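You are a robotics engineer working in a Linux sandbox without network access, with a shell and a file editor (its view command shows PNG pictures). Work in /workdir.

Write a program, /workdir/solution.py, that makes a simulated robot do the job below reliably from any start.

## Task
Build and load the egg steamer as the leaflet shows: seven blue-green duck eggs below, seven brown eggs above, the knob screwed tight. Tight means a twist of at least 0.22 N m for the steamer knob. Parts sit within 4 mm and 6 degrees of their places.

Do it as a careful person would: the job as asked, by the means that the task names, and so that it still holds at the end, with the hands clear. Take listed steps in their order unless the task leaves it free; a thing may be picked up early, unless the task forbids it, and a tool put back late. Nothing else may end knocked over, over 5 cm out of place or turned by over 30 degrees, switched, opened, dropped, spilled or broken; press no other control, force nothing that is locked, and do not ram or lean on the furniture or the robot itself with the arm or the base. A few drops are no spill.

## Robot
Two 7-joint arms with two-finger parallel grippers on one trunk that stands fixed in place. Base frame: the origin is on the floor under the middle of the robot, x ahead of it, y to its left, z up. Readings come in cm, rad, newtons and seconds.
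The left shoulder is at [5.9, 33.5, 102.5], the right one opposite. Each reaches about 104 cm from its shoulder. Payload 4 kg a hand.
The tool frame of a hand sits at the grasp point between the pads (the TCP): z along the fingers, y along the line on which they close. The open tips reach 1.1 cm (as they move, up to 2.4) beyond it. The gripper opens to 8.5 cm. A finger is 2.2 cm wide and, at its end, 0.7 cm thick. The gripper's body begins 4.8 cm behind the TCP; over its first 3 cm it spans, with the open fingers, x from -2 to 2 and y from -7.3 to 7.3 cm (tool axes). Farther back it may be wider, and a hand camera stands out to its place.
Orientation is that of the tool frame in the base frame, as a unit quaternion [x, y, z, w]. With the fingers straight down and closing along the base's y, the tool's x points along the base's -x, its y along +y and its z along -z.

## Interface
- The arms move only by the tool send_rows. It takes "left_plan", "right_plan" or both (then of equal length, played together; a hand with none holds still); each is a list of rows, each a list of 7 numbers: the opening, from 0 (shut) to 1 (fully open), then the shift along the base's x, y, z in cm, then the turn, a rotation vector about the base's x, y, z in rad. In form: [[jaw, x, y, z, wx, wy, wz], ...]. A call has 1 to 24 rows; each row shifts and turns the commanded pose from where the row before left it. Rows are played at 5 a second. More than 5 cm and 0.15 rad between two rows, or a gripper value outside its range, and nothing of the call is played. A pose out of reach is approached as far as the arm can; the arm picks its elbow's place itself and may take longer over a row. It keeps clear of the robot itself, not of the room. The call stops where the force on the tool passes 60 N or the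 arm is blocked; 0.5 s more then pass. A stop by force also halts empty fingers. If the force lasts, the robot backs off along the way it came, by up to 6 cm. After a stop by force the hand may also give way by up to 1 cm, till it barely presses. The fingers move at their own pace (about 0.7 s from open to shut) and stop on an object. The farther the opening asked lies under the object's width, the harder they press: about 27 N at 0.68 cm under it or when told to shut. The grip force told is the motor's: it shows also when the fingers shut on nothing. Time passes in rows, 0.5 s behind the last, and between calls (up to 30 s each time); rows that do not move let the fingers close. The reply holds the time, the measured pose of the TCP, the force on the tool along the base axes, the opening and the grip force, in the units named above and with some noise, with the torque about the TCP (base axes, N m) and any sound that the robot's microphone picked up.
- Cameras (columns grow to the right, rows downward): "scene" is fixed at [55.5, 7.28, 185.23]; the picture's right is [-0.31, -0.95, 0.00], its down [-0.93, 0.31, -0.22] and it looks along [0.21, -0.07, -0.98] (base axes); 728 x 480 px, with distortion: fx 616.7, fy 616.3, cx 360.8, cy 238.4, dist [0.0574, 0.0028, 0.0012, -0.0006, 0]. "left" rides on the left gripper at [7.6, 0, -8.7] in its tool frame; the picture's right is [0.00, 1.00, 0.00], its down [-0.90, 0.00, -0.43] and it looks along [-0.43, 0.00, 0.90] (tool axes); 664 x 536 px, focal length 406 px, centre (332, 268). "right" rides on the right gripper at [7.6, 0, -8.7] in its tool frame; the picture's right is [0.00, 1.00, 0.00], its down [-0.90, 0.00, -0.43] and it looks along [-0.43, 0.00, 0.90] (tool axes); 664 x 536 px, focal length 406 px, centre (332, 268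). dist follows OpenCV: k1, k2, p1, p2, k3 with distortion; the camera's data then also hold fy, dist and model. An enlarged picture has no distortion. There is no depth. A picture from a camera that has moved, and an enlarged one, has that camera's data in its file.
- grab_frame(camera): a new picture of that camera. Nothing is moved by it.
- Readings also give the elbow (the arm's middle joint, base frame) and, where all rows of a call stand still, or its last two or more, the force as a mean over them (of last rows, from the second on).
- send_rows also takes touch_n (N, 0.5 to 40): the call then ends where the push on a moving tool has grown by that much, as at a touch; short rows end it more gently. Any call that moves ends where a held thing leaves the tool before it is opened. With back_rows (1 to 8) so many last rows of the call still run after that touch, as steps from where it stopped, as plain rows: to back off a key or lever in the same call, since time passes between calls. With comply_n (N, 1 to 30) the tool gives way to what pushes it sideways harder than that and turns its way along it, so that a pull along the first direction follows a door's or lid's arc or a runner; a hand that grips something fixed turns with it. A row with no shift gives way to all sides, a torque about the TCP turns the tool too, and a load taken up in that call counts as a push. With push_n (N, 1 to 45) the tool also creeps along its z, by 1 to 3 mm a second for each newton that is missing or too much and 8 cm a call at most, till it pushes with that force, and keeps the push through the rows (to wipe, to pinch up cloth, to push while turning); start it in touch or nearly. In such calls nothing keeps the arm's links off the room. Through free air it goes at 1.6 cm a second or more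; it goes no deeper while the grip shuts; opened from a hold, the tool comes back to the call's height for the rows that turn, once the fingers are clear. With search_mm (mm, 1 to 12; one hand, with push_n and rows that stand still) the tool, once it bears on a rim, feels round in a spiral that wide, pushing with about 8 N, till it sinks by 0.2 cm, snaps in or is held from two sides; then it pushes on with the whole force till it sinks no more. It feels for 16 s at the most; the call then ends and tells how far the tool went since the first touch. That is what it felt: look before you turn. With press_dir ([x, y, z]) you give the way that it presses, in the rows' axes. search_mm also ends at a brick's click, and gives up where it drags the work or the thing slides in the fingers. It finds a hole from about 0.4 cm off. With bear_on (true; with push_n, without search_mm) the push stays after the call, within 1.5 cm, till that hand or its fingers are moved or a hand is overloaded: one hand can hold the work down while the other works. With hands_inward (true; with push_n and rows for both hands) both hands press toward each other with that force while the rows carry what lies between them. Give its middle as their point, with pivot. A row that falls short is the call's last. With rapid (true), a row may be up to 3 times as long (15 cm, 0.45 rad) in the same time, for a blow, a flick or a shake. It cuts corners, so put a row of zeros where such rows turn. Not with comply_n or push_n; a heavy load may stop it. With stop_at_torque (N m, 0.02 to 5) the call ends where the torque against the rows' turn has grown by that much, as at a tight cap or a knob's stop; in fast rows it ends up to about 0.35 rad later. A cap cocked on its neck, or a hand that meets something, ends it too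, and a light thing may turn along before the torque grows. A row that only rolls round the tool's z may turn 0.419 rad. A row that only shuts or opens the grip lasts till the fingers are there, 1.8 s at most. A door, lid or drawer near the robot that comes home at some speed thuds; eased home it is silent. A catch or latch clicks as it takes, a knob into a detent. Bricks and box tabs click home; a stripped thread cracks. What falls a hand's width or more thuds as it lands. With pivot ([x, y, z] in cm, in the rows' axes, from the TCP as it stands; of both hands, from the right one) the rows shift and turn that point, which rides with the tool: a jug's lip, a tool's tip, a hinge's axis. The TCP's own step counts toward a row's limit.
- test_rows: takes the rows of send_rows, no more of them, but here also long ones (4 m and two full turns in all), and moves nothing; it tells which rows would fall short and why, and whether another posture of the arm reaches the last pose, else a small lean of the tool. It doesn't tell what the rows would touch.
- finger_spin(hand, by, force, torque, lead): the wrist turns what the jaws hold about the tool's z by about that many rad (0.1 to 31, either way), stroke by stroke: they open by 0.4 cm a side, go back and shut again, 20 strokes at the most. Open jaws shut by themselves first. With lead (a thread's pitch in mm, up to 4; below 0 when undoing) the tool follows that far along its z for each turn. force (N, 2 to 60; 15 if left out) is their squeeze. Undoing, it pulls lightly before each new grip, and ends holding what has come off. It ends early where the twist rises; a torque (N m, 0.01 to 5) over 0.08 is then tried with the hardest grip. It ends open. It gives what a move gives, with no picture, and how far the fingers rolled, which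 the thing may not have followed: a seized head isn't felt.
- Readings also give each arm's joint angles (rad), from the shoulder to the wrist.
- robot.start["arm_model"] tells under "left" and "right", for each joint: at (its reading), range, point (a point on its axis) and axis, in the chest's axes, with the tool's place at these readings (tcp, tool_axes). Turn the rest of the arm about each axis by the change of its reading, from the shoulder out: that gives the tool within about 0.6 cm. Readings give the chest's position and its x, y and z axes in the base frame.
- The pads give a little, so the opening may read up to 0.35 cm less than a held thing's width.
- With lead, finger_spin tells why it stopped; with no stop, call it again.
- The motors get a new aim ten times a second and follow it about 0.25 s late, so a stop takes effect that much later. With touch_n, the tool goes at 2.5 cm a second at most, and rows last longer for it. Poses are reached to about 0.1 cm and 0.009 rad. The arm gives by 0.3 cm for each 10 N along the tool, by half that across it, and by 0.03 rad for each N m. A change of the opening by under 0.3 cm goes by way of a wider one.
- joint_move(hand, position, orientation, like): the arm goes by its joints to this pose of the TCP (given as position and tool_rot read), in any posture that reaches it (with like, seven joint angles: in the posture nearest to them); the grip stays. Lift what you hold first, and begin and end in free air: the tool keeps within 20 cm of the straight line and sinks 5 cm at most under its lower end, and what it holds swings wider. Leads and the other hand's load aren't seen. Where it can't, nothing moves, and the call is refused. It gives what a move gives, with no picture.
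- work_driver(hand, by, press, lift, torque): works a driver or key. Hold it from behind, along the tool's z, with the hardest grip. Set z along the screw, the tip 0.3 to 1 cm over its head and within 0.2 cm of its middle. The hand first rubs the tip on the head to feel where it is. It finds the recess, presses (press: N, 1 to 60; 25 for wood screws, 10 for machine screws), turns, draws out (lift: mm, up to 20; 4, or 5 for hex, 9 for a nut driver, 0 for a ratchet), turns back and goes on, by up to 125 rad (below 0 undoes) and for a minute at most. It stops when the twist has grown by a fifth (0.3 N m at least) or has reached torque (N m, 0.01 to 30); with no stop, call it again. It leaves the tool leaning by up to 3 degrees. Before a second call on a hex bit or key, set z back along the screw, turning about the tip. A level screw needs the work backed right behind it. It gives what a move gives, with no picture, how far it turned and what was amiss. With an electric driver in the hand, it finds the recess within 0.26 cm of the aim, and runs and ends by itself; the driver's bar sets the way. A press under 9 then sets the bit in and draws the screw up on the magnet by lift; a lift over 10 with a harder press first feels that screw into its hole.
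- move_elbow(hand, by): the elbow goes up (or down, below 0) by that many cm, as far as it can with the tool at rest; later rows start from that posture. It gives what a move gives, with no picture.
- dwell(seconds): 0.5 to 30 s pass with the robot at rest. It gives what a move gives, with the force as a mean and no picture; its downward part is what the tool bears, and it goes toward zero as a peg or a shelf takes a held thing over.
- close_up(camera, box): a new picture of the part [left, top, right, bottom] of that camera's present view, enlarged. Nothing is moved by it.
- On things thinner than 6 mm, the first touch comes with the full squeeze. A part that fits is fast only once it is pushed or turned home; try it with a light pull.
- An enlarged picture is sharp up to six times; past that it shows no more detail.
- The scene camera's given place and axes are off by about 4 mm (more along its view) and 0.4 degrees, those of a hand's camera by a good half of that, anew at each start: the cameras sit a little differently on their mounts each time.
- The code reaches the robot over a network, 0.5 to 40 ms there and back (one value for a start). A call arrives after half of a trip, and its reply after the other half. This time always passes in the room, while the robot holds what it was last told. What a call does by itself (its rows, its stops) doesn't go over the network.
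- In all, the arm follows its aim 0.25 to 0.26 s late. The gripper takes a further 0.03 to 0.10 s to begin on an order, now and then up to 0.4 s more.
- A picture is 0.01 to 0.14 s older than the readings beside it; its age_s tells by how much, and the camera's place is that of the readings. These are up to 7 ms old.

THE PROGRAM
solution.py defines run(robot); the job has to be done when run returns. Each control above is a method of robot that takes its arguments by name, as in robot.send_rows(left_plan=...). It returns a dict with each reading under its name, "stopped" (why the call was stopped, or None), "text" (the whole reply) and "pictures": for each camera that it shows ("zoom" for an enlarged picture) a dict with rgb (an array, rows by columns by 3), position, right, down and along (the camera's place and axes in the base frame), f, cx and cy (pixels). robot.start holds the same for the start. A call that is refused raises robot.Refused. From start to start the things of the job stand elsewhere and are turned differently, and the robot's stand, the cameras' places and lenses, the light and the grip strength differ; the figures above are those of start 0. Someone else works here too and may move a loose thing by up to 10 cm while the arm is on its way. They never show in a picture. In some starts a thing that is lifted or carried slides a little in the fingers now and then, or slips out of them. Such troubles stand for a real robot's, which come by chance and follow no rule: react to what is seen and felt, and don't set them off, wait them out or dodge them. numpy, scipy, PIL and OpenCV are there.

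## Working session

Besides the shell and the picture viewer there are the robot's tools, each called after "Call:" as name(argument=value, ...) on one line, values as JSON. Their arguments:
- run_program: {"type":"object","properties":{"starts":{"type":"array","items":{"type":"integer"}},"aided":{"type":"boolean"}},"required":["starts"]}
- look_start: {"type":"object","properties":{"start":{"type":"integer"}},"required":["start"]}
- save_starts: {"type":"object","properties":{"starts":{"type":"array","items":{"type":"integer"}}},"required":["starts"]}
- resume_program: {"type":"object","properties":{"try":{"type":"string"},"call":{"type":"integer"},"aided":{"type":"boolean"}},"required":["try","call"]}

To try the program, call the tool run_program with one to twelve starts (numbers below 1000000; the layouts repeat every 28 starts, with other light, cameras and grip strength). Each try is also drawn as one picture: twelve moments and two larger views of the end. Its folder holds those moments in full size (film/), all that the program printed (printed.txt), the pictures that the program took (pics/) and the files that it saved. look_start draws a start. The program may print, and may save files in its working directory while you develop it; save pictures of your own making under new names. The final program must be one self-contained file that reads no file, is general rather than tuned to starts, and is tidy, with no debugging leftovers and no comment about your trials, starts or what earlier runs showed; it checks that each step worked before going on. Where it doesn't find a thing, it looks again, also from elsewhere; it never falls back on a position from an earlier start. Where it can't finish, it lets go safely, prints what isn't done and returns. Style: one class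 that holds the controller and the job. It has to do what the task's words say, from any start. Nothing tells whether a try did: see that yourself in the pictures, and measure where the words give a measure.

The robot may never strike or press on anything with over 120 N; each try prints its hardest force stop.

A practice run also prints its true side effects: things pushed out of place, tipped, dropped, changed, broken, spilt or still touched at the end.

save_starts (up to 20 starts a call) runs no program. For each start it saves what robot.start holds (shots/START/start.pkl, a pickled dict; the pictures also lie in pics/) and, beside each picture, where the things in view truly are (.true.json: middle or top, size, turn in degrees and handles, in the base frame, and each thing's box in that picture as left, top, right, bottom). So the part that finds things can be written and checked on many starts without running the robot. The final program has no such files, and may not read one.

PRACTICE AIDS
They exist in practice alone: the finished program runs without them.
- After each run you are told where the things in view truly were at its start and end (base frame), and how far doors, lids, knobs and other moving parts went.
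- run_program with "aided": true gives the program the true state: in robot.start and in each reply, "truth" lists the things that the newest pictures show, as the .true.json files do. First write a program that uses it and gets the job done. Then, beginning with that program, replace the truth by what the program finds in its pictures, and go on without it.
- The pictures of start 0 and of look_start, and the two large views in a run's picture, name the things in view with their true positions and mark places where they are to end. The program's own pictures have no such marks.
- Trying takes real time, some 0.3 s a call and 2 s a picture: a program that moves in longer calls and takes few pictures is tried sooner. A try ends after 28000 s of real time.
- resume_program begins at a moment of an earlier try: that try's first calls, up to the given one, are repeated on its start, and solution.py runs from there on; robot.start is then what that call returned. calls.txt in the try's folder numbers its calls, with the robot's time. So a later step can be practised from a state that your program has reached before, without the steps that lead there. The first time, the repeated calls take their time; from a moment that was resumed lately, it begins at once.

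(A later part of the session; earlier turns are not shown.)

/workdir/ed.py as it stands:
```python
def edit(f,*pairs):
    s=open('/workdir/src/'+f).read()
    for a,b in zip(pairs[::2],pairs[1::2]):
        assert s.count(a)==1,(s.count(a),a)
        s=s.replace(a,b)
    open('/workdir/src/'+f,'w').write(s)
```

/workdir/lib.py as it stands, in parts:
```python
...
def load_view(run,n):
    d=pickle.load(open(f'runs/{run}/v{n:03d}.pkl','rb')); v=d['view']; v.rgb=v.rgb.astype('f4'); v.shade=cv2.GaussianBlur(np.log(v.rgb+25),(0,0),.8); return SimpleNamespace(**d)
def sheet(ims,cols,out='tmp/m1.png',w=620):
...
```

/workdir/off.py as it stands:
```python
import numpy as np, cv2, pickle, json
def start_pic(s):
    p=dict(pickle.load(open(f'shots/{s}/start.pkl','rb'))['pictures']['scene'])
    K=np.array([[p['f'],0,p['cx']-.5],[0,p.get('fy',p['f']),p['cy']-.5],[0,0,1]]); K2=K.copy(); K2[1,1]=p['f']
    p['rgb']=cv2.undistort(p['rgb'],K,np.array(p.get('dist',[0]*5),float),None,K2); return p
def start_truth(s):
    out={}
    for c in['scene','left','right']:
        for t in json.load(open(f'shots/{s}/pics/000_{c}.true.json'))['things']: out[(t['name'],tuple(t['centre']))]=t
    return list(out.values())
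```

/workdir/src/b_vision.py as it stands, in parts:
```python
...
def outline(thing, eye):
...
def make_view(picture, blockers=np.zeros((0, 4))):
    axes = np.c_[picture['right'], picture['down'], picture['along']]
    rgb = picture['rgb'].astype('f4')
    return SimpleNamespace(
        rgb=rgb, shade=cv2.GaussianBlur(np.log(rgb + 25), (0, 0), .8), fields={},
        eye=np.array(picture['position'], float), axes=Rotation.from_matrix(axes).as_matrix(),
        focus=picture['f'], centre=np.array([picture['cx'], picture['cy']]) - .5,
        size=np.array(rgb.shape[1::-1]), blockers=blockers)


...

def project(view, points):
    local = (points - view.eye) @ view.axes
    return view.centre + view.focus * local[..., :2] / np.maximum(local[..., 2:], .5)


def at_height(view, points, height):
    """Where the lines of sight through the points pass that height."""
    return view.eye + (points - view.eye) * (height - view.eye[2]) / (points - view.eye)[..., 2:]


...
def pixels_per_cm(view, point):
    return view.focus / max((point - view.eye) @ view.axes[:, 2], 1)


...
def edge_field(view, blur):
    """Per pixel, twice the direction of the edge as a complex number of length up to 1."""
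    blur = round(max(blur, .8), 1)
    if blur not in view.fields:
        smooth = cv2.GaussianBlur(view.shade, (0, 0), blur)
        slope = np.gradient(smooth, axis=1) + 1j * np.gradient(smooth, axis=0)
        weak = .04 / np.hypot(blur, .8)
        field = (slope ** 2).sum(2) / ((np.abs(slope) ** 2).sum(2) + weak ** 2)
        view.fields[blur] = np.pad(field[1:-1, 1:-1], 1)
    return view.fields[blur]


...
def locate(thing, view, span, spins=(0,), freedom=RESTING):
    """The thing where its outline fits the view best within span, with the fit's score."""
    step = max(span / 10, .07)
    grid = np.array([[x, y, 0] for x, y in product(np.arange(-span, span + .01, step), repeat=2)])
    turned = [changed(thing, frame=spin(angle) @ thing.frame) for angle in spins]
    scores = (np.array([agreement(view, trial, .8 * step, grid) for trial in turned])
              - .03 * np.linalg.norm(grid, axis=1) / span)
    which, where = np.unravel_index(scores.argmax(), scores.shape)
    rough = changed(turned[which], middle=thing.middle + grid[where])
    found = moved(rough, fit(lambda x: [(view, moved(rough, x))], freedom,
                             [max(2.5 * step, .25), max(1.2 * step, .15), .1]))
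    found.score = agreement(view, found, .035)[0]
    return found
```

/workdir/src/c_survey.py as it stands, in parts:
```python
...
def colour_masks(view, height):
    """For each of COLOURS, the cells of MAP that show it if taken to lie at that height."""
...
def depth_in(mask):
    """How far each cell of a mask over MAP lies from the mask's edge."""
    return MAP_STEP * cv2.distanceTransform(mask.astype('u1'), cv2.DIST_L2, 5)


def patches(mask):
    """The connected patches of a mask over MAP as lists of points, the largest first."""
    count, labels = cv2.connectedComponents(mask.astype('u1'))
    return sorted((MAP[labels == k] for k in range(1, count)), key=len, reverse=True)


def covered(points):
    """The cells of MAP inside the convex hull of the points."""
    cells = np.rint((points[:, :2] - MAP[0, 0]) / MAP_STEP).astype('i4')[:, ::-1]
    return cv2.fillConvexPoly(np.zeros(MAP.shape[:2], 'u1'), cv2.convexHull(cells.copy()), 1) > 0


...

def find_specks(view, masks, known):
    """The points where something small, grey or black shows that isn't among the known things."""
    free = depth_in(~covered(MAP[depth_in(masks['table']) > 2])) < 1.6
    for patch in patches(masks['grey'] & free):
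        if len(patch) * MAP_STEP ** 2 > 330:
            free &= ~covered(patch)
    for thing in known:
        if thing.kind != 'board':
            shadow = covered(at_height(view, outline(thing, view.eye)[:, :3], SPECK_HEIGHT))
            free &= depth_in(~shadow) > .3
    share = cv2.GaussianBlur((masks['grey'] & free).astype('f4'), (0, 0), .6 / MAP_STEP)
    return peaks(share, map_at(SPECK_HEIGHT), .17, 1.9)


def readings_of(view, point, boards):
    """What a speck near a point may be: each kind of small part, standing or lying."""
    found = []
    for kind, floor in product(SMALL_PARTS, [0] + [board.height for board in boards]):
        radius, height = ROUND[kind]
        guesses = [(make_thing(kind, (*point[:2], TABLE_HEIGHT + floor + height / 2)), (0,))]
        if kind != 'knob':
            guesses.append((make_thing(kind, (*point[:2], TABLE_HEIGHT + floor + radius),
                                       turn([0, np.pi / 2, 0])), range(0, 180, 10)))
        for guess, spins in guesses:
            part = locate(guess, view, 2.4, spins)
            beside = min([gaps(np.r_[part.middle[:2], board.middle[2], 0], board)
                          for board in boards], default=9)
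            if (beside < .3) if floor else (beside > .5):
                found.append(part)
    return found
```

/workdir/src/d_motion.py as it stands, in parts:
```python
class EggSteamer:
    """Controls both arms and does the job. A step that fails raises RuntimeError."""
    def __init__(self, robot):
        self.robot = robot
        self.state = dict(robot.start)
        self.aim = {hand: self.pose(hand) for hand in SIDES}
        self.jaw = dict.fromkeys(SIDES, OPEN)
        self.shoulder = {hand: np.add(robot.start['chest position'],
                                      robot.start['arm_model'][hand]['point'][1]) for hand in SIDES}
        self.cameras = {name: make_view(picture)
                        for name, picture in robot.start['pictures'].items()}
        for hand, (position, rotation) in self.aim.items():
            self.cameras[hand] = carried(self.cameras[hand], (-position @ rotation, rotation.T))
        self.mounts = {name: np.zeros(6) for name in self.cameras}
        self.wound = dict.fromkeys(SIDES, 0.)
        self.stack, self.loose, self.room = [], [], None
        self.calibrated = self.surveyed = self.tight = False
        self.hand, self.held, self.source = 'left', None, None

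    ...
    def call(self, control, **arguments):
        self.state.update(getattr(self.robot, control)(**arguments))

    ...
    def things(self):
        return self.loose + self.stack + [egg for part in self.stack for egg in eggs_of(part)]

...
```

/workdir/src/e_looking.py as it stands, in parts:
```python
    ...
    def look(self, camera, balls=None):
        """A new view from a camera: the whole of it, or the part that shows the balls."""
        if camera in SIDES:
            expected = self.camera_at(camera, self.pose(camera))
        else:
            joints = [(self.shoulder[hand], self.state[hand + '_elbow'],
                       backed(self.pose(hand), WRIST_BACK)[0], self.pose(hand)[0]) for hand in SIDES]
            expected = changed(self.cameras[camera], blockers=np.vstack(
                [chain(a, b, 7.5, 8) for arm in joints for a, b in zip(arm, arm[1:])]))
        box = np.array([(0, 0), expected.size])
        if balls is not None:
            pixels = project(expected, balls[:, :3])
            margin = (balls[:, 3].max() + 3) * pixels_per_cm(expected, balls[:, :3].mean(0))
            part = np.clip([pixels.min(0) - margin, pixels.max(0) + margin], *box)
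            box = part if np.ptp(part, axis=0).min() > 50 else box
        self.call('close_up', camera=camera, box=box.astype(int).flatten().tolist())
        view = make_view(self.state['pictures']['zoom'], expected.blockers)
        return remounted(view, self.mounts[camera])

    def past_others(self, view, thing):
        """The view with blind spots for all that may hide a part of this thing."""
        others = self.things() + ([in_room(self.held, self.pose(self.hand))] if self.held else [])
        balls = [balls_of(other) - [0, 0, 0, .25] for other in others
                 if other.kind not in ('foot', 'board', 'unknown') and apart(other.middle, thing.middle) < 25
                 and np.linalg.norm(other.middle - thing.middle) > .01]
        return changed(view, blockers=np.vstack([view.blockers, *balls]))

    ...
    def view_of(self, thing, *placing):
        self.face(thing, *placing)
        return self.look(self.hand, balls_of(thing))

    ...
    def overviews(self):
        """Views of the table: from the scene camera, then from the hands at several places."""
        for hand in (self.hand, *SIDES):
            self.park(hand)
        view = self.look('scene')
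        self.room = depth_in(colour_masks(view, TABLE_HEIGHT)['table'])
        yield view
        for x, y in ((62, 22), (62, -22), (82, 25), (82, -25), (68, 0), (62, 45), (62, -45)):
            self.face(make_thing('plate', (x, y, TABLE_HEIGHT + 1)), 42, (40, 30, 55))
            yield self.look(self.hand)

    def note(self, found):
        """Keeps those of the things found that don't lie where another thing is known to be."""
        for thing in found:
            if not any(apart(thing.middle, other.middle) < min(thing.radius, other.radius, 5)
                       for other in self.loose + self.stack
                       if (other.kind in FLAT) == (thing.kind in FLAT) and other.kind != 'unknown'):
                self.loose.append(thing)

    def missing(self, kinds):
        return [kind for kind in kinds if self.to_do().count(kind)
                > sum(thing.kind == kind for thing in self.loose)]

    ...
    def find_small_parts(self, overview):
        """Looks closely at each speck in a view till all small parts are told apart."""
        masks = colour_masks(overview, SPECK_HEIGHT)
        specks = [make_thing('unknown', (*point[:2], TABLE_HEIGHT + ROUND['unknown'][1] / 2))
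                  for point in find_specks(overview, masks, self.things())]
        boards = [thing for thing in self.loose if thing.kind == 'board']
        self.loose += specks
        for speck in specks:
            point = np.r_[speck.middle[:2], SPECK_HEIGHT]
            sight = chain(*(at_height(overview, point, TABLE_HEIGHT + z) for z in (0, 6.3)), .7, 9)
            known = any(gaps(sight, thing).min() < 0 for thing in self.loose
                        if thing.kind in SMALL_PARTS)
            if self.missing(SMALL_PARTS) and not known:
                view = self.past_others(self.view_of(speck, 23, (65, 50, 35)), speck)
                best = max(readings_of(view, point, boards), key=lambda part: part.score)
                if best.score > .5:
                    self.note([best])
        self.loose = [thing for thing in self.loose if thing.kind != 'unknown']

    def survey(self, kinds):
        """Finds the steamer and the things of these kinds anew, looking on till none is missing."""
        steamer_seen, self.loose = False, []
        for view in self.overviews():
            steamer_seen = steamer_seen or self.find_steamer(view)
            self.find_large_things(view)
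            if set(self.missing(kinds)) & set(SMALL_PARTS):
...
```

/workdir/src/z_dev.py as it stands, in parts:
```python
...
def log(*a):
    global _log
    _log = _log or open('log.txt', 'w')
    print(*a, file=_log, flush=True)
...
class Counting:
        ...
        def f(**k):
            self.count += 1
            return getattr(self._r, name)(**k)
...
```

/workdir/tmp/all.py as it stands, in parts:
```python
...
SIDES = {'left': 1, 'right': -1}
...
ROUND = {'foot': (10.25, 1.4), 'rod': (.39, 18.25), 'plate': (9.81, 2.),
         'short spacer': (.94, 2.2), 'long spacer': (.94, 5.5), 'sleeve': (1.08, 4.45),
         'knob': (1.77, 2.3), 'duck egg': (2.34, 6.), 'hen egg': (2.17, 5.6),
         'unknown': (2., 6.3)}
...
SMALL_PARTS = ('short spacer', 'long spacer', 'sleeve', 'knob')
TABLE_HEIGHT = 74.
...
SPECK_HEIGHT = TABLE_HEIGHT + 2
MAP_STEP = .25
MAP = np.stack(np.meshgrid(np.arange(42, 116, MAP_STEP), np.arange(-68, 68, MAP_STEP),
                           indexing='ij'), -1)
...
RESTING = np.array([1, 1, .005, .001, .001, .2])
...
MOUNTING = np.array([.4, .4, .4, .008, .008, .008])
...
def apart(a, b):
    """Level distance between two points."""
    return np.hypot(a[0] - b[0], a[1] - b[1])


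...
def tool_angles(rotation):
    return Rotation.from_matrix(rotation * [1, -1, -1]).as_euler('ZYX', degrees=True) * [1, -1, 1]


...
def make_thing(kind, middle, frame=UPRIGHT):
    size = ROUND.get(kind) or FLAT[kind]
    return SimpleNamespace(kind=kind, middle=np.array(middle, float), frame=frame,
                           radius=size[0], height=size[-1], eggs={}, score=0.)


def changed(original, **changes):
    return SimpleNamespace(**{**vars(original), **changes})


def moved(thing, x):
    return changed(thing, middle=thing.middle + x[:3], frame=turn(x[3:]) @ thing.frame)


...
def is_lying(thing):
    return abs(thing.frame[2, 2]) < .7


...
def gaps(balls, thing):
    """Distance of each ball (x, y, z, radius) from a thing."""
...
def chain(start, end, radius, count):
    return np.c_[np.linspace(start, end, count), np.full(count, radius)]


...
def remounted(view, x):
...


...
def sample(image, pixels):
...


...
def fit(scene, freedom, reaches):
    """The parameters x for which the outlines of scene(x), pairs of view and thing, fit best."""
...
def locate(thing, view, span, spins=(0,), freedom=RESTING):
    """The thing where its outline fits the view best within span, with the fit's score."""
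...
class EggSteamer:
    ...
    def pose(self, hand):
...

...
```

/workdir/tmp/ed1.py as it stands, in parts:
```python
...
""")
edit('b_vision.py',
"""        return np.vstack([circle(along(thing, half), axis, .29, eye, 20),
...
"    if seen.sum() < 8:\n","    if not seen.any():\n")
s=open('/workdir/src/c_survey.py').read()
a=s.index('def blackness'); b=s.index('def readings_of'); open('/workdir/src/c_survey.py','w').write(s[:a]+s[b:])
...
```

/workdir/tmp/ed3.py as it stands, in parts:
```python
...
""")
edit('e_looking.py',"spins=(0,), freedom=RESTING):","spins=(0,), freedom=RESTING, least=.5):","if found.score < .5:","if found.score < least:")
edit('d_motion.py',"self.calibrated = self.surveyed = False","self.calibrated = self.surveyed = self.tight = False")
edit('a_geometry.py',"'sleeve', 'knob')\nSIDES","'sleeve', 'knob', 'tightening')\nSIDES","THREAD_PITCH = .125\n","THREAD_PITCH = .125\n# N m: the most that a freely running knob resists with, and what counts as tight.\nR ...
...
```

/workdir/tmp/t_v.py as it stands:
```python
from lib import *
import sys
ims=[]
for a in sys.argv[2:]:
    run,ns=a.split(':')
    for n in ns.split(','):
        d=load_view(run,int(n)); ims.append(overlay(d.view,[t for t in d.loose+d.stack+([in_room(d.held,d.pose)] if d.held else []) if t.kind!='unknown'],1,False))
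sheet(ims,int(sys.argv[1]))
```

View /workdir/tmp/m1.png

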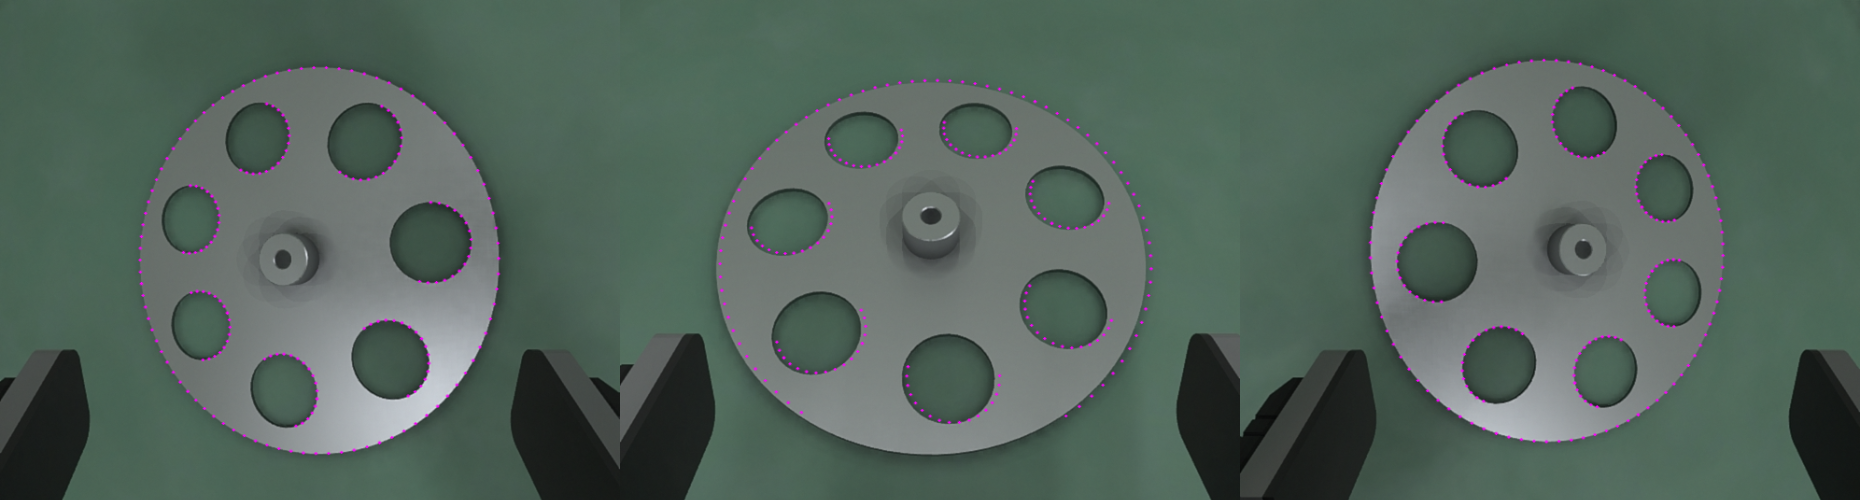

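```bash
cd /workdir && grep -n "^survey" runs/017_start30/log.txt | cut -c1-330; sed -n 108,128p runs/017_start30/log.txt | cut -c1-200; cat > tmp/t_c4.py <<'E'
from lib import *
run='017_start30'
for n in (5,6,7,12,13,14):
    d=load_view(run,n); print(n,d.t,d.pose[0],tool_angles(d.pose[1]))
ds=[load_view(run,n) for n in (12,13,14)]; views=[d.view for d in ds]
plate=min([t for t in ds[0].loose if t.kind=='plate'],key=lambda t:np.linalg.norm(t.middle-views[1].eye))
rough=locate(plate,views[1],2.5,(-3,0,3))
x=fit(lambda x:[(remounted(v,x[:6]),moved(rough,x[6:])) for v in views],np.r_[MOUNTING,RESTING],[.9,.6,.4,.25,.15,.1,.1])
P=moved(rough,x[6:]); print(x,P.middle)
for n in (5,6,7,12,13,14):
    v=remounted(load_view(run,n).view,x[:6]); f=locate(P,v,.6); print(n,f.middle-P.middle,f.score)
E
./py tmp/t_c4.py; ls runs/017_start30/pics | head -30; cat runs/017_start30/pics/*zoom*.json | head -c 600
```

```text
23:survey {'scene': array([0., 0., 0., 0., 0., 0.]), 'right': array([0., 0., 0., 0., 0., 0.]), 'left': array([0., 0., 0., 0., 0., 0.])}
86:survey {'scene': array([0., 0., 0., 0., 0., 0.]), 'right': array([0., 0., 0., 0., 0., 0.]), 'left': array([-0.24,  0.19, -0.41,  0.  , -0.  ,  0.  ])}
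  t=58.2 send_ l n=14 [77.24 28.24 91.66] [-52.  24.  26.] F[0.3, -0.1, -0.4] T[0.01, 0.0, 0.02] w8.53 g0.1 q[ 0.1  0.7 -0.   1.4  0.1  0.4  0.6]  
  t=58.2 close_up left
  view 9
  t=61.4 send_ l n=9 [72.12 32.   89.17] [-1. 58.  0.] F[-0.3, -0.2, -0.4] T[-0.01, -0.01, -0.03] w8.53 g0.0 q[-0.2  0.7 -0.3  2.  -0.2 -0.6  0.3]  
  t=61.4 close_up left
  view 10
  t=64.5 send_ l n=9 [77.61 35.74 91.99] [ 49.  24. -26.] F[0.3, 0.1, 0.0] T[0.01, 0.03, -0.02] w8.53 g0.1 q[ 0.2  0.7  0.4  1.4 -0.7  0.5 -0.1]  
  t=64.5 close_up left
  view 11
  t=69.3 send_ l n=13 [37.92 43.   98.07] [0. 0. 0.] F[-0.4, -0.8, 0.7] T[0.04, -0.02, 0.03] w8.53 g0.1 q[ 0.1  0.1  0.4  1.9 -0.1  1.1  0.4]  
  t=74.0 send_ r n=17 [ 93.68 -26.97  92.13] [-44.  24.  26.] F[-0.2, -0.2, -0.1] T[0.0, -0.01, 0.03] w8.52 g0.1 q[ 0.1  1.2  0.1  0.4 -0.2  0.9 -0.7]  
  t=74.0 close_up right
  view 12
  t=77.3 send_ r n=10 [ 87.69 -23.81  89.48] [ 7. 58. -0.] F[0.4, -0.7, 0.0] T[0.0, -0.01, 0.0] w8.52 g0.0 q[ 0.1  0.9  0.1  1.4  0.2 -0.2 -0.2]  
  t=77.3 close_up right
  view 13
  t=80.6 send_ r n=9 [ 92.45 -19.09  92.16] [ 57.  24. -26.] F[-0.7, -0.6, 0.4] T[0.02, 0.02, 0.0] w8.52 g0.1 q[ 0.1  1.2 -0.5  0.5  0.5  0.9  0.6]  
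  t=80.6 close_up right
  view 14
  t=86.3 send_ r n=18 [ 37.9  -42.87  97.88] [0. 0. 0.] F[1.4, -0.4, 0.1] T[0.01, 0.03, 0.03] w8.52 g0.1 q[-0.5  0.1 -0.2  1.9  0.   1.1  0.3]  
  t=86.3 close_up scene
5 37.6 [ 93.69 -26.86  92.34] [-44.02  24.11  26.29]
6 40.9 [ 87.75 -23.53  89.13] [ 6.82 58.27  0.  ]
7 43.9 [ 92.49 -19.23  92.17] [ 57.22  24.09 -26.03]
12 74.0 [ 93.68 -26.97  92.13] [-43.76  23.6   26.37]
13 77.3 [ 87.69 -23.81  89.48] [ 6.96 57.75 -0.04]
14 80.6 [ 92.45 -19.09  92.16] [ 57.49  24.04 -26.09]
[-0.21 -0.13  0.44  0.   -0.    0.    0.26  0.3   0.   -0.    0.   -0.  ] [100.37 -21.88  75.  ]
5 [-0.   -0.02  0.  ] 0.9707895406201239
6 [-0.1   0.22 -0.  ] 0.9311225648449329
7 [-0.02  0.03 -0.  ] 0.9677087296935818
12 [-0.    0.01 -0.  ] 0.9711881350532773
13 [ 0.01 -0.01 -0.  ] 0.9508727221332796
14 [-0.01  0.    0.  ] 0.9699506676373888
000_left.json
000_left.png
000_right.json
000_right.png
000_scene.json
000_scene.png
009_zoom.json
009_zoom.png
013_zoom.json
013_zoom.png
016_zoom.json
016_zoom.png
020_zoom.json
020_zoom.png
026_zoom.json
026_zoom.png
030_zoom.json
030_zoom.png
033_zoom.json
033_zoom.png
039_zoom.json
039_zoom.png
043_zoom.json
043_zoom.png
047_zoom.json
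047_zoom.png
050_zoom.json
050_zoom.png
056_zoom.json
056_zoom.png
{"position": [59.29, 29.78, 181.31], "right": [-0.8253, -0.5647, 0.0], "down": [-0.5468, 0.7991, -0.2497], "along": [0.141, -0.2061, -0.9683], "f": 536.3, "cx": 360.5, "cy": 238.2, "age_s": 0.094}{"position": [76.36, 23.38, 102.39], "right": [-0.5942, -0.6977, -0.4001], "down": [-0.759, 0.6511, -0.0081], "along": [0.2661, 0.2989, -0.9164], "f": 620.0, "cx": 310.6, "cy": 270.3, "age_s": 0.097}{"position": [68.34, 32.52, 100.3], "right": [-0.0194, -0.9998, 0.0032], "down": [-0.8424, 0.0146, -0.5386], "along": [0.5384, -0.0132, -0.8426], "f": 699.8, "cx": 332.0, "cy": 234.4, "age_s": 0.102}{"posi
```

```bash
cd /workdir && ls shots | wc -l; ls shots | tr '\n' ' '; cat off.py | head -40; grep -n "speck\|view \|NO WAY\|TROUBLE\|STEP" runs/017_start29/log.txt | sed -n 14,60p | cut -c1-210; ./py tmp/t_v.py 3 017_start29:21,22,23,24,25,26
```

```text
14
0 1 10 11 12 13 2 3 4 5 6 7 8 9 import numpy as np, cv2, pickle, json
def start_pic(s):
    p=dict(pickle.load(open(f'shots/{s}/start.pkl','rb'))['pictures']['scene'])
    K=np.array([[p['f'],0,p['cx']-.5],[0,p.get('fy',p['f']),p['cy']-.5],[0,0,1]]); K2=K.copy(); K2[1,1]=p['f']
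    p['rgb']=cv2.undistort(p['rgb'],K,np.array(p.get('dist',[0]*5),float),None,K2); return p
def start_truth(s):
    out={}
    for c in['scene','left','right']:
        for t in json.load(open(f'shots/{s}/pics/000_{c}.true.json'))['things']: out[(t['name'],tuple(t['centre']))]=t
    return list(out.values())
109:  view 12
110:    speck [71.75 19.75 76.  ] [('short spacer', 0.0, 75.1, 0.85), ('short spacer', 90.0, 74.9, 0.35), ('sleeve', 90.0, 75.1, 0.29), ('long spacer', 0.0, 76.7, 0.2)]
113:  view 13
114:    speck [57.    6.25 76.  ] [('long spacer', 0.0, 76.8, 0.84), ('sleeve', 0.0, 76.2, 0.51), ('short spacer', 90.0, 74.9, 0.43), ('short spacer', 0.0, 75.1, 0.34)]
117:  view 14
118:    NO WAY left [ 54.59 -14.29 104.51] [-44.68  40.    -0.  ]
121:  view 15
124:  view 16
127:  view 17
130:  view 18
133:  view 19
136:  view 20
137:TROUBLE RuntimeError: not found: tightening last fit hen egg [ 61.48 -21.67  77.45] 0.92 ['do_job', 'do_step', 'survey']
142:  view 21
161:  view 22
162:    speck [ 72.5  -16.25  76.  ] [('knob', 0.0, 75.1, 0.77), ('short spacer', 90.0, 74.9, 0.32), ('short spacer', 0.0, 75.1, 0.24), ('sleeve', 90.0, 75.1, 0.16)]
165:  view 23
166:    speck [54.75  5.5  76.  ] [('sleeve', 90.0, 75.1, 0.88), ('long spacer', 90.0, 74.9, 0.38), ('short spacer', 90.0, 74.9, 0.34), ('long spacer', 0.0, 76.8, 0.28)]
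169:  view 24
170:    speck [71.75 19.75 76.  ] [('short spacer', 0.0, 75.1, 0.82), ('short spacer', 90.0, 74.9, 0.36), ('sleeve', 90.0, 75.1, 0.27), ('long spacer', 0.0, 76.7, 0.21)]
173:  view 25
174:    speck [83.25 -8.75 76.  ] [('long spacer', 90.0, 74.9, 0.25), ('sleeve', 90.0, 75.1, 0.19), ('short spacer', 90.0, 74.9, 0.16), ('knob', 0.0, 75.2, 0.1)]
177:  view 26
180:  view 27
181:    speck [98. 38. 76.] [('sleeve', 90.0, 75.1, 0.39), ('short spacer', 90.0, 74.9, 0.32), ('knob', 0.0, 75.1, 0.26), ('long spacer', 90.0, 74.9, 0.22)]
184:  view 28
185:    speck [97.75 36.   76.  ] [('short spacer', 90.0, 74.9, 0.36), ('sleeve', 90.0, 75.1, 0.34), ('knob', 0.0, 75.1, 0.27), ('sleeve', 0.0, 76.2, 0.21)]
188:  view 29
189:    speck [97.   34.25 76.  ] [('sleeve', 0.0, 76.2, 0.24), ('long spacer', 90.0, 74.9, 0.14), ('sleeve', 90.0, 75.1, 0.12), ('long spacer', 0.0, 76.7, 0.1)]
192:  view 30
193:    speck [96.5  28.75 76.  ] [('sleeve', 90.0, 75.1, 0.29), ('long spacer', 90.0, 74.9, 0.24), ('long spacer', 0.0, 76.7, 0.14), ('sleeve', 0.0, 76.2, 0.13)]
196:  view 31
197:    speck [96.75 30.75 76.  ] [('long spacer', 0.0, 76.7, 0.17), ('sleeve', 0.0, 76.2, 0.16), ('long spacer', 90.0, 74.9, 0.13), ('sleeve', 90.0, 75.1, 0.12)]
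200:  view 32
201:    speck [96.25 26.25 76.  ] [('sleeve', 90.0, 75.1, 0.32), ('knob', 0.0, 75.1, 0.3), ('short spacer', 90.0, 74.9, 0.24), ('sleeve', 0.0, 76.2, 0.22)]
204:  view 33
205:    speck [100.75  49.5   76.  ] [('short spacer', 90.0, 74.9, 0.4), ('long spacer', 90.0, 74.9, 0.38), ('sleeve', 90.0, 75.1, 0.35), ('short spacer', 0.0, 75.1, 0.16)]
208:  view 34
209:    speck [98.25 47.   76.  ] [('short spacer', 90.0, 74.9, 0.33), ('sleeve', 90.0, 75.1, 0.32), ('long spacer', 90.0, 74.9, 0.21), ('short spacer', 0.0, 75.1, 0.15)]
212:  view 35
213:    speck [96.   24.25 76.  ] [('long spacer', 90.0, 74.9, 0.36), ('sleeve', 90.0, 75.1, 0.35), ('knob', 0.0, 75.1, 0.31), ('long spacer', 0.0, 76.7, 0.25)]
216:  view 36
217:    speck [100.25  47.5   76.  ] [('short spacer', 90.0, 74.9, 0.44), ('sleeve', 90.0, 75.1, 0.31), ('long spacer', 90.0, 74.9, 0.16), ('short spacer', 0.0, 75.1, 0.13)]
220:  view 37
221:    speck [97.75 42.5  76.  ] [('long spacer', 90.0, 74.9, 0.42), ('sleeve', 90.0, 75.1, 0.38), ('knob', 0.0, 75.1, 0.22), ('sleeve', 0.0, 76.2, 0.2)]
224:  view 38
225:    speck [97.5 40.  76. ] [('short spacer', 90.0, 74.9, 0.4), ('sleeve', 90.0, 75.1, 0.36), ('long spacer', 90.0, 74.9, 0.23), ('long spacer', 0.0, 76.7, 0.22)]
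```

View /workdir/tmp/m1.png

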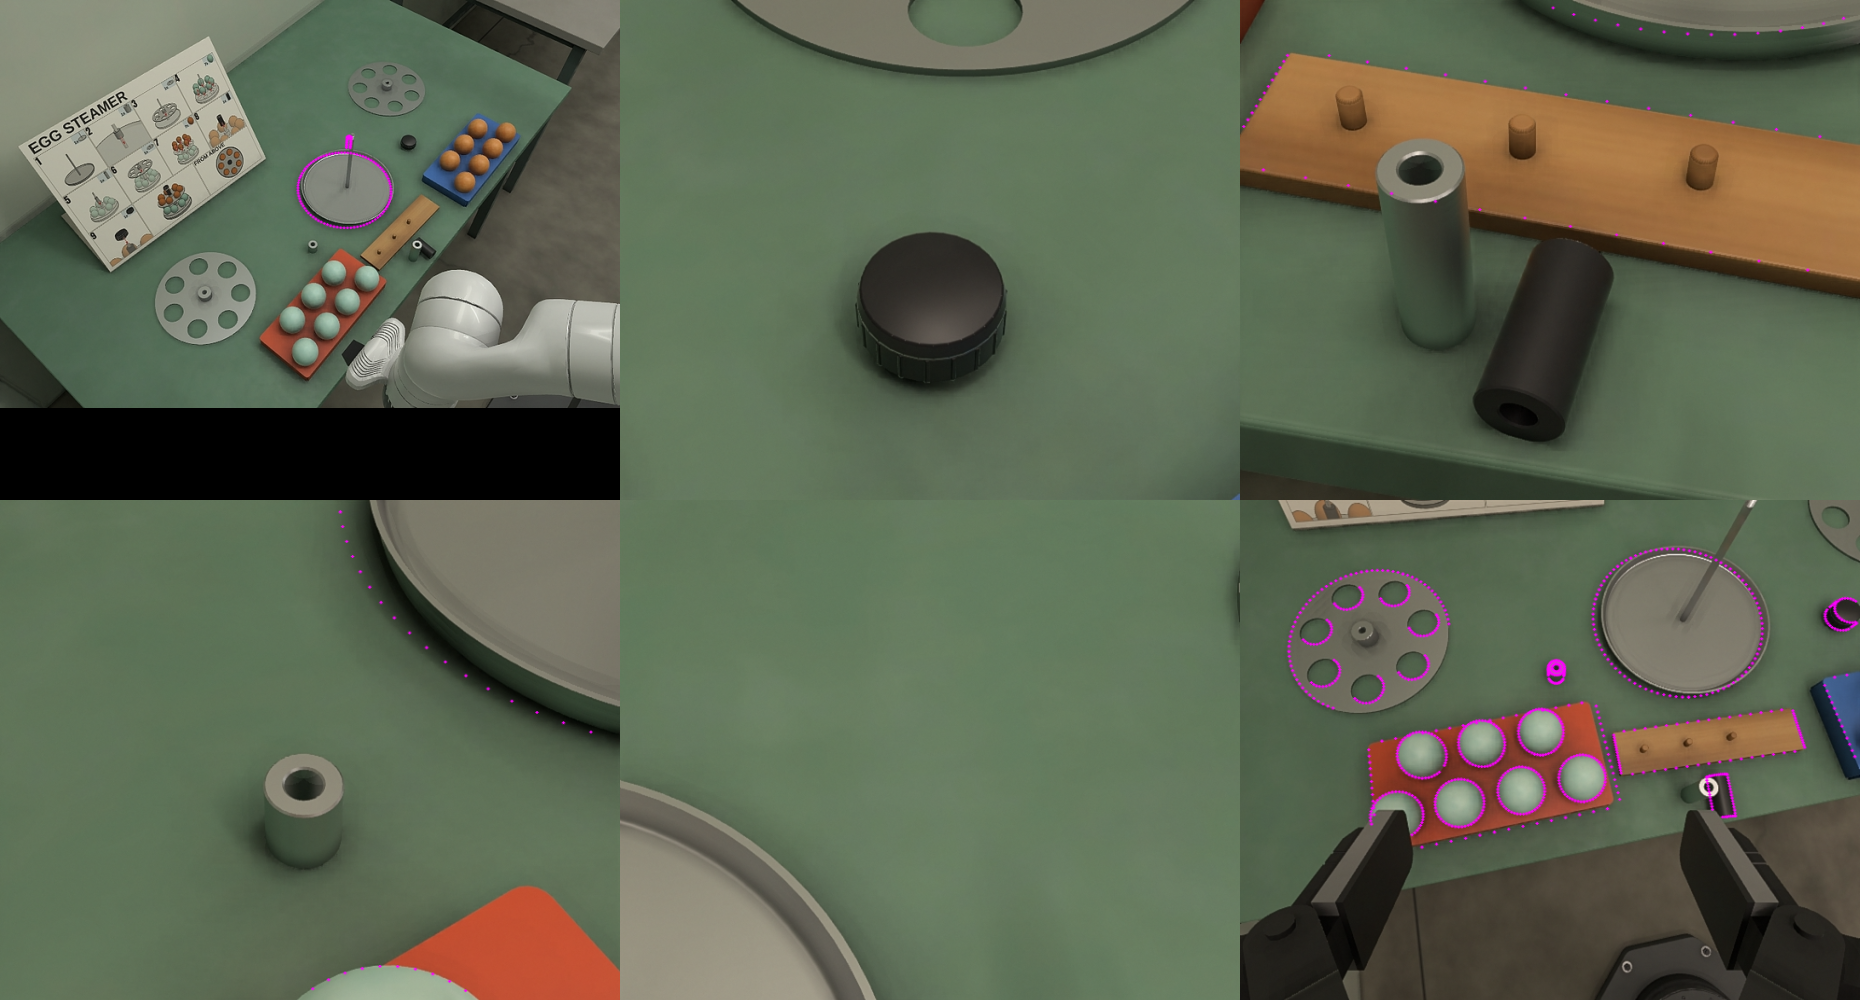

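```bash
cd /workdir && cat > tmp/e.py <<'E'
from ed import edit
edit('b_vision.py',
"size=np.array(rgb.shape[1::-1]), blockers=blockers)",
"size=np.array(rgb.shape[1::-1]), blockers=blockers, heeded=np.ones(rgb.shape[:2], 'u1'))",
"""def project(view, points):""",
'''def wiped(view, thing):
    """The view without the edges of a thing and those right beside it."""
    hull = cv2.convexHull(np.rint(project(view, outline(thing, view.eye)[:, :3])).astype('i4'))
    heeded = cv2.fillConvexPoly(view.heeded.copy(), hull, 0)
    cv2.polylines(heeded, [hull], True, 0, 1 + int(.4 * pixels_per_cm(view, thing.middle)))
    return changed(view, heeded=heeded, fields={})


def project(view, points):''',
"field = (slope ** 2).sum(2) / (", "field = view.heeded * (slope ** 2).sum(2) / (",
"step = max(span / 10, .07)", "step = np.clip(span / 10, .07, .25)")
edit('c_survey.py',
'''def find_specks(view, masks, known):
    """The points where something small, grey or black shows that isn't among the known things."""
    free = depth_in(~covered(MAP[depth_in(masks['table']) > 2])) < 1.6
    for patch in patches(masks['grey'] & free):
        if len(patch) * MAP_STEP ** 2 > 330:
            free &= ~covered(patch)
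''',
'''def table_top(view):
    """The cells of MAP that belong to the table, less those at the leaflet."""
    masks = colour_masks(view, SPECK_HEIGHT)
    area = depth_in(~covered(MAP[depth_in(masks['table']) > 2])) < 1.6
    for patch in patches(masks['grey'] & area):
        if len(patch) * MAP_STEP ** 2 > 330:
            area &= ~covered(patch)
    return area


def find_specks(view, area, known):
    """The points where something small, grey or black shows that isn't among the known things."""
    masks, free = colour_masks(view, SPECK_HEIGHT), area.copy()
''',
"part = locate(guess, view, 2.4, spins)", "part = locate(guess, view, 4.5, spins)")
edit('e_looking.py',
'''        masks = colour_masks(overview, SPECK_HEIGHT)
        specks = [make_thing('unknown', (*point[:2], TABLE_HEIGHT + ROUND['unknown'][1] / 2))
                  for point in find_specks(overview, masks, self.things())]
        boards = [thing for thing in self.loose if thing.kind == 'board']
        self.loose += specks
        for speck in specks:
            point = np.r_[speck.middle[:2], SPECK_HEIGHT]
            sight = chain(*(at_height(overview, point, TABLE_HEIGHT + z) for z in (0, 6.3)), .7, 9)
            known = any(gaps(sight, thing).min() < 0 for thing in self.loose
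                        if thing.kind in SMALL_PARTS)
            if self.missing(SMALL_PARTS) and not known:
                view = self.past_others(self.view_of(speck, 23, (65, 50, 35)), speck)
                best = max(readings_of(view, point, boards), key=lambda part: part.score)
                if best.score > .5:
                    self.note([best])
        self.loose = [thing for thing in self.loose if thing.kind != 'unknown']
''',
'''        specks = [make_thing('unknown', (*point[:2], TABLE_HEIGHT + ROUND['unknown'][1] / 2))
                  for point in find_specks(overview, self.table, self.things())[:8]]
        self.loose += specks
        for speck in specks:
            left_over = find_specks(overview, self.table, self.things())
            if self.missing(SMALL_PARTS) and any(apart(speck.middle, p) < 1.5 for p in left_over):
                self.read_parts(self.view_of(speck, 23, (65, 50, 35)), speck)
        self.loose = [thing for thing in self.loose if thing.kind != 'unknown']

    def read_parts(self, view, speck):
        """Notes the small parts that a close view of a speck shows, the clearest first."""
        boards = [thing for thing in self.loose if thing.kind == 'board']
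        while self.missing(SMALL_PARTS):
            rest = self.past_others(view, speck)
            for part in self.loose:
                if part.kind in SMALL_PARTS:
                    rest = wiped(rest, part)
            best = max(readings_of(rest, speck.middle, boards), key=lambda part: part.score)
            if best.score < .55 or best.kind not in self.missing(SMALL_PARTS):
                return
            self.loose.append(best)
''',
'''        self.room = depth_in(colour_masks(view, TABLE_HEIGHT)['table'])
''',
'''        self.table, self.room = table_top(view), depth_in(colour_masks(view, TABLE_HEIGHT)['table'])
''',
'''        if camera in SIDES:
            expected =''', '''        self.call('dwell', seconds=.5)
        if camera in SIDES:
            expected =''')
edit('c_survey.py', "if thing.kind != 'board':", "if thing.kind not in ('board', 'unknown'):")
edit('d_motion.py', "self.stack, self.loose, self.room = [], [], None", "self.stack, self.loose, self.table, self.room = [], [], None, None")
E
./py tmp/e.py
sed -i "s/v.shade=cv2.GaussianBlur(np.log(v.rgb+25),(0,0),.8); return/v.shade=cv2.GaussianBlur(np.log(v.rgb+25),(0,0),.8); v.heeded=np.ones(v.rgb.shape[:2],'u1'); return/" lib.py
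cat > tmp/t_rp.py <<'E'
from lib import *
import re,sys
for run in sorted(os.listdir('runs')):
    if run<'014' or not os.path.exists(f'runs/{run}/log.txt'): continue
    L=open(f'runs/{run}/log.txt').read().split('\n')
    tr=start_truth(int(run.split('start')[1])%28)
    k=0
    for i,l in enumerate(L):
        if l.startswith('    speck') and k<12:
            k+=1
            n=int(L[i-1].split()[-1]); d=load_view(run,n)
            job=EggSteamer.__new__(EggSteamer); job.loose=[t for t in d.loose if t.kind not in SMALL_PARTS]; job.stack=d.stack; job.held=None; job.tight=False
            p=np.array([float(x) for x in re.search(r'\[(.*?)\]',l).group(1).split()])
            speck=make_thing('unknown',(*p[:2],77.15))
            import lib
            rs=[]
            _r=readings_of
            def ro(v,pt,b):
                r=_r(v,pt,b); b=max(r,key=lambda p:p.score); rs.append(f'{b.kind[:5]}{"L" if is_lying(b) else ""} {b.score:.2f}'); return r
            lib.__dict__['readings_of']=ro
            t0=time.time(); job.read_parts(d.view,speck); lib.__dict__['readings_of']=_r
            out=[]
            for t in job.loose:
                if t.kind in SMALL_PARTS:
                    e=min([np.linalg.norm(np.array(q['centre'])-t.middle) for q in tr if t.kind.split()[0] in q['name']],default=99)
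                    out.append(f'{t.kind[:5]} err {e:.2f}')
            print(run,n,rs,out,f'{time.time()-t0:.1f}s')
E
./py tmp/t_rp.py
```

```text
014_start4 10 ['knob 0.79', 'sleevL 0.23'] ['knob err 99.00'] 4.7s
014_start4 11 ['short 0.84', 'long L 0.35'] ['short err 0.20'] 4.6s
014_start4 12 ['long L 0.67', 'knob 0.62', 'knob 0.19'] ['long  err 0.20', 'knob err 99.00'] 6.4s
014_start4 13 ['sleev 0.93', 'shortL 0.32'] ['sleev err 99.00'] 4.3s
015_start0 10 ['knob 0.75', 'knob 0.21'] ['knob err 99.00'] 4.4s
015_start0 11 ['long  0.78', 'sleevL 0.18'] ['long  err 0.08'] 4.9s
015_start0 12 ['short 0.80', 'shortL 0.41'] ['short err 0.10'] 4.7s
015_start0 13 ['sleev 0.90', 'long L 0.30'] ['sleev err 99.00'] 4.5s
015_start0 17 ['knob 0.74', 'knob 0.20'] ['knob err 99.00'] 4.3s
015_start0 18 ['long  0.77', 'shortL 0.23'] ['long  err 0.08'] 4.4s
015_start0 19 ['sleev 0.91', 'long L 0.35'] ['sleev err 99.00'] 5.7s
015_start0 20 ['shortL 0.41'] [] 2.4s
015_start0 24 ['knob 0.74', 'knob 0.17'] ['knob err 99.00'] 4.1s
015_start0 25 ['long  0.79', 'sleevL 0.16'] ['long  err 0.12'] 4.7s
015_start0 26 ['shortL 0.43'] [] 2.5s
015_start0 27 ['sleev 0.90', 'long L 0.34'] ['sleev err 99.00'] 4.6s
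015_start1 10 ['knob 0.75', 'short 0.11'] ['knob err 99.00'] 4.5s
015_start1 11 ['sleevL 0.86', 'long  0.76', 'sleevL 0.25'] ['sleev err 99.00', 'long  err 0.09'] 6.8s
015_start1 12 ['long  0.86', 'sleevL 0.63', 'sleevL 0.31'] ['long  err 0.14', 'sleev err 99.00'] 6.9s
015_start1 13 ['short 0.78', 'long L 0.15'] ['short err 0.11'] 5.0s
015_start1 17 ['knob 0.74', 'knob 0.16'] ['knob err 99.00'] 4.5s
015_start1 18 ['sleevL 0.86', 'long  0.76', 'knob 0.17'] ['sleev err 99.00', 'long  err 0.08'] 6.7s
015_start1 19 ['long  0.87', 'sleevL 0.65', 'sleevL 0.33'] ['long  err 0.15', 'sleev err 99.00'] 6.4s
015_start1 20 ['short 0.75', 'sleevL 0.17'] ['short err 0.12'] 4.5s
015_start1 24 ['knob 0.78', 'knob 0.16'] ['knob err 99.00'] 4.4s
015_start1 25 ['sleevL 0.85', 'long  0.75', 'knob 0.17'] ['sleev err 99.00', 'long  err 0.10'] 6.5s
015_start1 26 ['long  0.85', 'long L 0.34'] ['long  err 0.12'] 4.4s
015_start1 27 ['short 0.77', 'long L 0.16'] ['short err 0.13'] 4.9s
015_start11 10 ['knob 0.76', 'sleevL 0.31'] ['knob err 99.00'] 4.2s
015_start11 11 ['sleev 0.92', 'knob 0.37'] ['sleev err 99.00'] 4.5s
015_start11 12 ['shortL 0.57', 'sleevL 0.43'] ['short err 0.11'] 4.3s
015_start11 13 ['long  0.84', 'long L 0.16'] ['long  err 0.10'] 4.5s
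015_start11 15 ['sleevL 0.29'] [] 2.1s
015_start11 16 ['shortL 0.55', 'sleevL 0.38'] ['short err 0.05'] 4.4s
015_start11 17 ['sleevL 0.32'] [] 2.0s
015_start11 18 ['short 0.24'] [] 2.0s
015_start11 19 ['sleevL 0.21'] [] 2.2s
015_start11 20 ['sleevL 0.35'] [] 2.1s
015_start11 22 ['long  0.87', 'shortL 0.23'] ['long  err 0.10'] 4.4s
015_start11 24 ['long L 0.17'] [] 2.1s
015_start4 10 ['knob 0.81', 'sleevL 0.23'] ['knob err 99.00'] 4.0s
015_start4 11 ['short 0.82', 'long L 0.43'] ['short err 0.13'] 4.5s
015_start4 12 ['long L 0.74', 'knob 0.69', 'long L 0.37'] ['long  err 0.08', 'knob err 99.00'] 6.4s
015_start4 13 ['sleev 0.96', 'sleevL 0.43'] ['sleev err 99.00'] 4.3s
015_start4 19 ['knob 0.83', 'short 0.19'] ['knob err 99.00'] 4.4s
015_start4 20 ['knob 0.74', 'long L 0.73', 'sleevL 0.38'] ['knob err 99.00', 'long  err 0.08'] 6.6s
015_start4 21 ['sleev 0.95', 'long L 0.39'] ['sleev err 99.00'] 4.5s
015_start4 25 ['knob 0.81', 'shortL 0.16'] ['knob err 99.00'] 3.9s
015_start4 26 ['long L 0.73', 'knob 0.64', 'shortL 0.33'] ['long  err 0.07', 'knob err 99.00'] 6.0s
015_start4 27 ['sleev 0.95', 'long L 0.39'] ['sleev err 99.00'] 4.2s
015_start4 31 ['knob 0.81', 'short 0.21'] ['knob err 99.00'] 3.9s
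015_start4 32 ['knob 0.78', 'long L 0.73', 'shortL 0.27'] ['knob err 99.00', 'long  err 0.07'] 6.4s
016_start0 10 ['knob 0.74', 'short 0.16'] ['knob err 99.00'] 3.7s
016_start0 11 ['long  0.76', 'long L 0.14'] ['long  err 0.07'] 4.1s
016_start0 12 ['short 0.78', 'sleevL 0.40'] ['short err 0.04'] 4.9s
016_start0 13 ['sleev 0.90', 'long L 0.28'] ['sleev err 99.00'] 4.1s
016_start1 10 ['knob 0.74', 'short 0.11'] ['knob err 99.00'] 4.4s
016_start1 11 ['sleevL 0.85', 'long  0.76', 'sleevL 0.24'] ['sleev err 99.00', 'long  err 0.18'] 6.6s
016_start1 12 ['long  0.85', 'sleevL 0.30'] ['long  err 0.20'] 4.6s
016_start1 13 ['short 0.79', 'long L 0.18'] ['short err 0.19'] 4.4s
016_start11 10 ['knob 0.74', 'shortL 0.34'] ['knob err 99.00'] 4.9s
016_start11 11 ['sleev 0.91', 'knob 0.38'] ['sleev err 99.00'] 4.8s
016_start11 12 ['shortL 0.65', 'sleevL 0.26'] ['short err 0.12'] 4.8s
016_start11 13 ['long  0.84', 'long L 0.17'] ['long  err 0.19'] 4.2s
016_start4 10 ['knob 0.82', 'sleevL 0.25'] ['knob err 99.00'] 4.5s
016_start4 11 ['short 0.83', 'sleevL 0.45'] ['short err 0.23'] 4.3s
016_start4 12 ['long L 0.73', 'knob 0.72', 'long L 0.40'] ['long  err 0.17', 'knob err 99.00'] 6.8s
016_start4 13 ['sleev 0.95', 'sleevL 0.40'] ['sleev err 99.00'] 4.1s
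017_start29 10 ['knob 0.71', 'short 0.08'] ['knob err 99.00'] 4.9s
017_start29 11 ['sleevL 0.91', 'long  0.81', 'long L 0.30'] ['sleev err 99.00', 'long  err 0.15'] 6.4s
017_start29 12 ['short 0.85', 'shortL 0.08'] ['short err 0.06'] 4.6s
017_start29 13 ['long  0.84', 'long L 0.56'] ['long  err 0.19'] 4.2s
017_start29 22 ['knob 0.75', 'short 0.07'] ['knob err 99.00'] 4.4s
017_start29 23 ['sleevL 0.88', 'long  0.81', 'knob 0.24'] ['sleev err 99.00', 'long  err 0.10'] 6.8s
017_start29 24 ['short 0.82', 'long L 0.21'] ['short err 0.07'] 5.0s
017_start29 25 ['long L 0.23'] [] 2.5s
017_start29 27 ['long L 0.42'] [] 2.2s
017_start29 28 ['knob 0.47'] [] 2.3s
017_start29 29 ['knob 0.44'] [] 2.5s
017_start29 30 ['shortL 0.41'] [] 2.1s
017_start30 17 ['knob 0.80', 'knob 0.18'] ['knob err 99.00'] 4.3s
017_start30 18 ['sleev 0.92', 'sleevL 0.37'] ['sleev err 99.00'] 4.1s
017_start30 19 ['long  0.72', 'long  0.16'] ['long  err 0.09'] 4.5s
017_start30 20 ['short 0.86', 'shortL 0.47'] ['short err 0.03'] 4.5s
017_start30 29 ['knob 0.76', 'long L 0.27'] ['knob err 99.00'] 3.9s
017_start30 30 ['sleev 0.92', 'sleevL 0.37'] ['sleev err 99.00'] 4.4s
017_start30 31 ['short 0.89', 'shortL 0.49'] ['short err 0.06'] 4.8s
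017_start30 32 ['long  0.70', 'long  0.15'] ['long  err 0.12'] 4.0s
017_start30 41 ['knob 0.76', 'knob 0.17'] ['knob err 99.00'] 4.1s
017_start30 42 ['sleev 0.91', 'long L 0.37'] ['sleev err 99.00'] 3.9s
017_start30 43 ['short 0.85', 'shortL 0.48'] ['short err 0.08'] 4.6s
017_start30 44 ['long  0.71', 'long  0.17'] ['long  err 0.13'] 4.1s
017_start31 10 ['sleev 0.90', 'long L 0.11'] ['sleev err 99.00'] 4.5s
017_start31 11 ['knob 0.81', 'long L 0.18'] ['knob err 99.00'] 4.0s
017_start31 12 ['long  0.81', 'sleevL 0.51'] ['long  err 0.06'] 4.5s
017_start31 13 ['short 0.88', 'sleevL 0.43'] ['short err 0.07'] 4.7s
017_start31 22 ['knob 0.75', 'sleev 0.30'] ['knob err 99.00'] 4.7s
017_start31 23 ['sleev 0.89', 'sleevL 0.09'] ['sleev err 99.00'] 4.3s
017_start31 24 ['long  0.78', 'long L 0.21'] ['long  err 0.27'] 4.6s
017_start31 25 ['short 0.86', 'sleevL 0.40'] ['short err 0.05'] 4.7s
017_start31 34 ['sleev 0.88', 'long L 0.12'] ['sleev err 99.00'] 4.9s
017_start31 35 ['knob 0.79', 'long L 0.31'] ['knob err 99.00'] 4.5s
017_start31 36 ['long  0.82', 'sleevL 0.49'] ['long  err 0.10'] 4.3s
017_start31 37 ['short 0.87', 'sleevL 0.46'] ['short err 0.04'] 4.3s
017_start33 10 ['knob 0.85', 'sleev 0.56', 'sleevL 0.09'] ['knob err 99.00', 'sleev err 99.00'] 6.5s
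017_start33 11 ['long  0.81', 'knob 0.79', 'long L 0.41'] ['long  err 0.12', 'knob err 99.00'] 6.4s
017_start33 12 ['sleev 0.94', 'sleevL 0.32'] ['sleev err 99.00'] 4.2s
017_start33 13 ['short 0.87', 'long L 0.21'] ['short err 0.07'] 4.6s
017_start33 22 ['knob 0.86', 'sleev 0.57', 'sleevL 0.10'] ['knob err 99.00', 'sleev err 99.00'] 7.0s
017_start33 23 ['long  0.80', 'knob 0.79', 'long L 0.41'] ['long  err 0.10', 'knob err 99.00'] 6.7s
017_start33 24 ['sleev 0.93', 'sleevL 0.31'] ['sleev err 99.00'] 4.2s
017_start33 25 ['short 0.88', 'long L 0.19'] ['short err 0.08'] 4.7s
017_start33 34 ['knob 0.86', 'sleev 0.58', 'sleev 0.06'] ['knob err 99.00', 'sleev err 99.00'] 6.3s
017_start33 35 ['long  0.79', 'knob 0.79', 'long L 0.38'] ['long  err 0.10', 'knob err 99.00'] 6.0s
017_start33 36 ['sleev 0.94', 'sleevL 0.32'] ['sleev err 99.00'] 4.2s
017_start33 37 ['short 0.86', 'sleevL 0.17'] ['short err 0.06'] 4.0s
```

```bash
cd /workdir && cat > tmp/t_dk.py <<'E'
from lib import *
import re,sys,collections
def dark(view,part):
    pts=outline(part,view.eye)[:,:3]
    inner=sample(view.rgb,project(view,(pts+part.middle)/2)[None])[0]
    return np.median(inner[:,1])/np.median(view.rgb[...,1])
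R=collections.defaultdict(list)
for run in sorted(os.listdir('runs')):
    if run<'013' or not os.path.exists(f'runs/{run}/log.txt'): continue
    L=open(f'runs/{run}/log.txt').read().split('\n'); k=0
    for i,l in enumerate(L):
        if l.startswith('    speck') and k<4:
            k+=1
            try: n=int(L[i-1].split()[-1]); d=load_view(run,n)
            except Exception as e: continue
            p=np.array([float(x) for x in re.search(r'\[(.*?)\]',l).group(1).split()])
            b=max(readings_of(d.view,p,[t for t in d.loose if t.kind=='board']),key=lambda p:p.score)
            if b.score>.55: R[b.kind,bool(is_lying(b))].append(round(float(dark(d.view,b)),2))
for k,v in R.items(): print(k,sorted(v))
E
./py tmp/t_dk.py
```

```text
('knob', False) [0.43, 0.44, 0.46, 0.48, 0.49, 0.49, 0.49, 0.53, 0.56, 0.58, 0.64, 0.64, 0.64]
('short spacer', False) [0.74, 0.76, 0.76, 0.77, 0.8, 0.8, 0.8, 0.81, 0.87, 0.95, 1.12]
('long spacer', True) [1.3, 1.32, 1.68]
('sleeve', False) [0.25, 0.25, 0.26, 0.26, 0.26, 0.3, 0.3, 0.31, 0.35, 0.38]
('long spacer', False) [0.68, 0.68, 0.74, 0.74, 0.76, 0.77, 0.77, 0.78, 0.82, 0.94]
('sleeve', True) [0.42, 0.45, 0.46]
('short spacer', True) [1.05, 1.27]
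```

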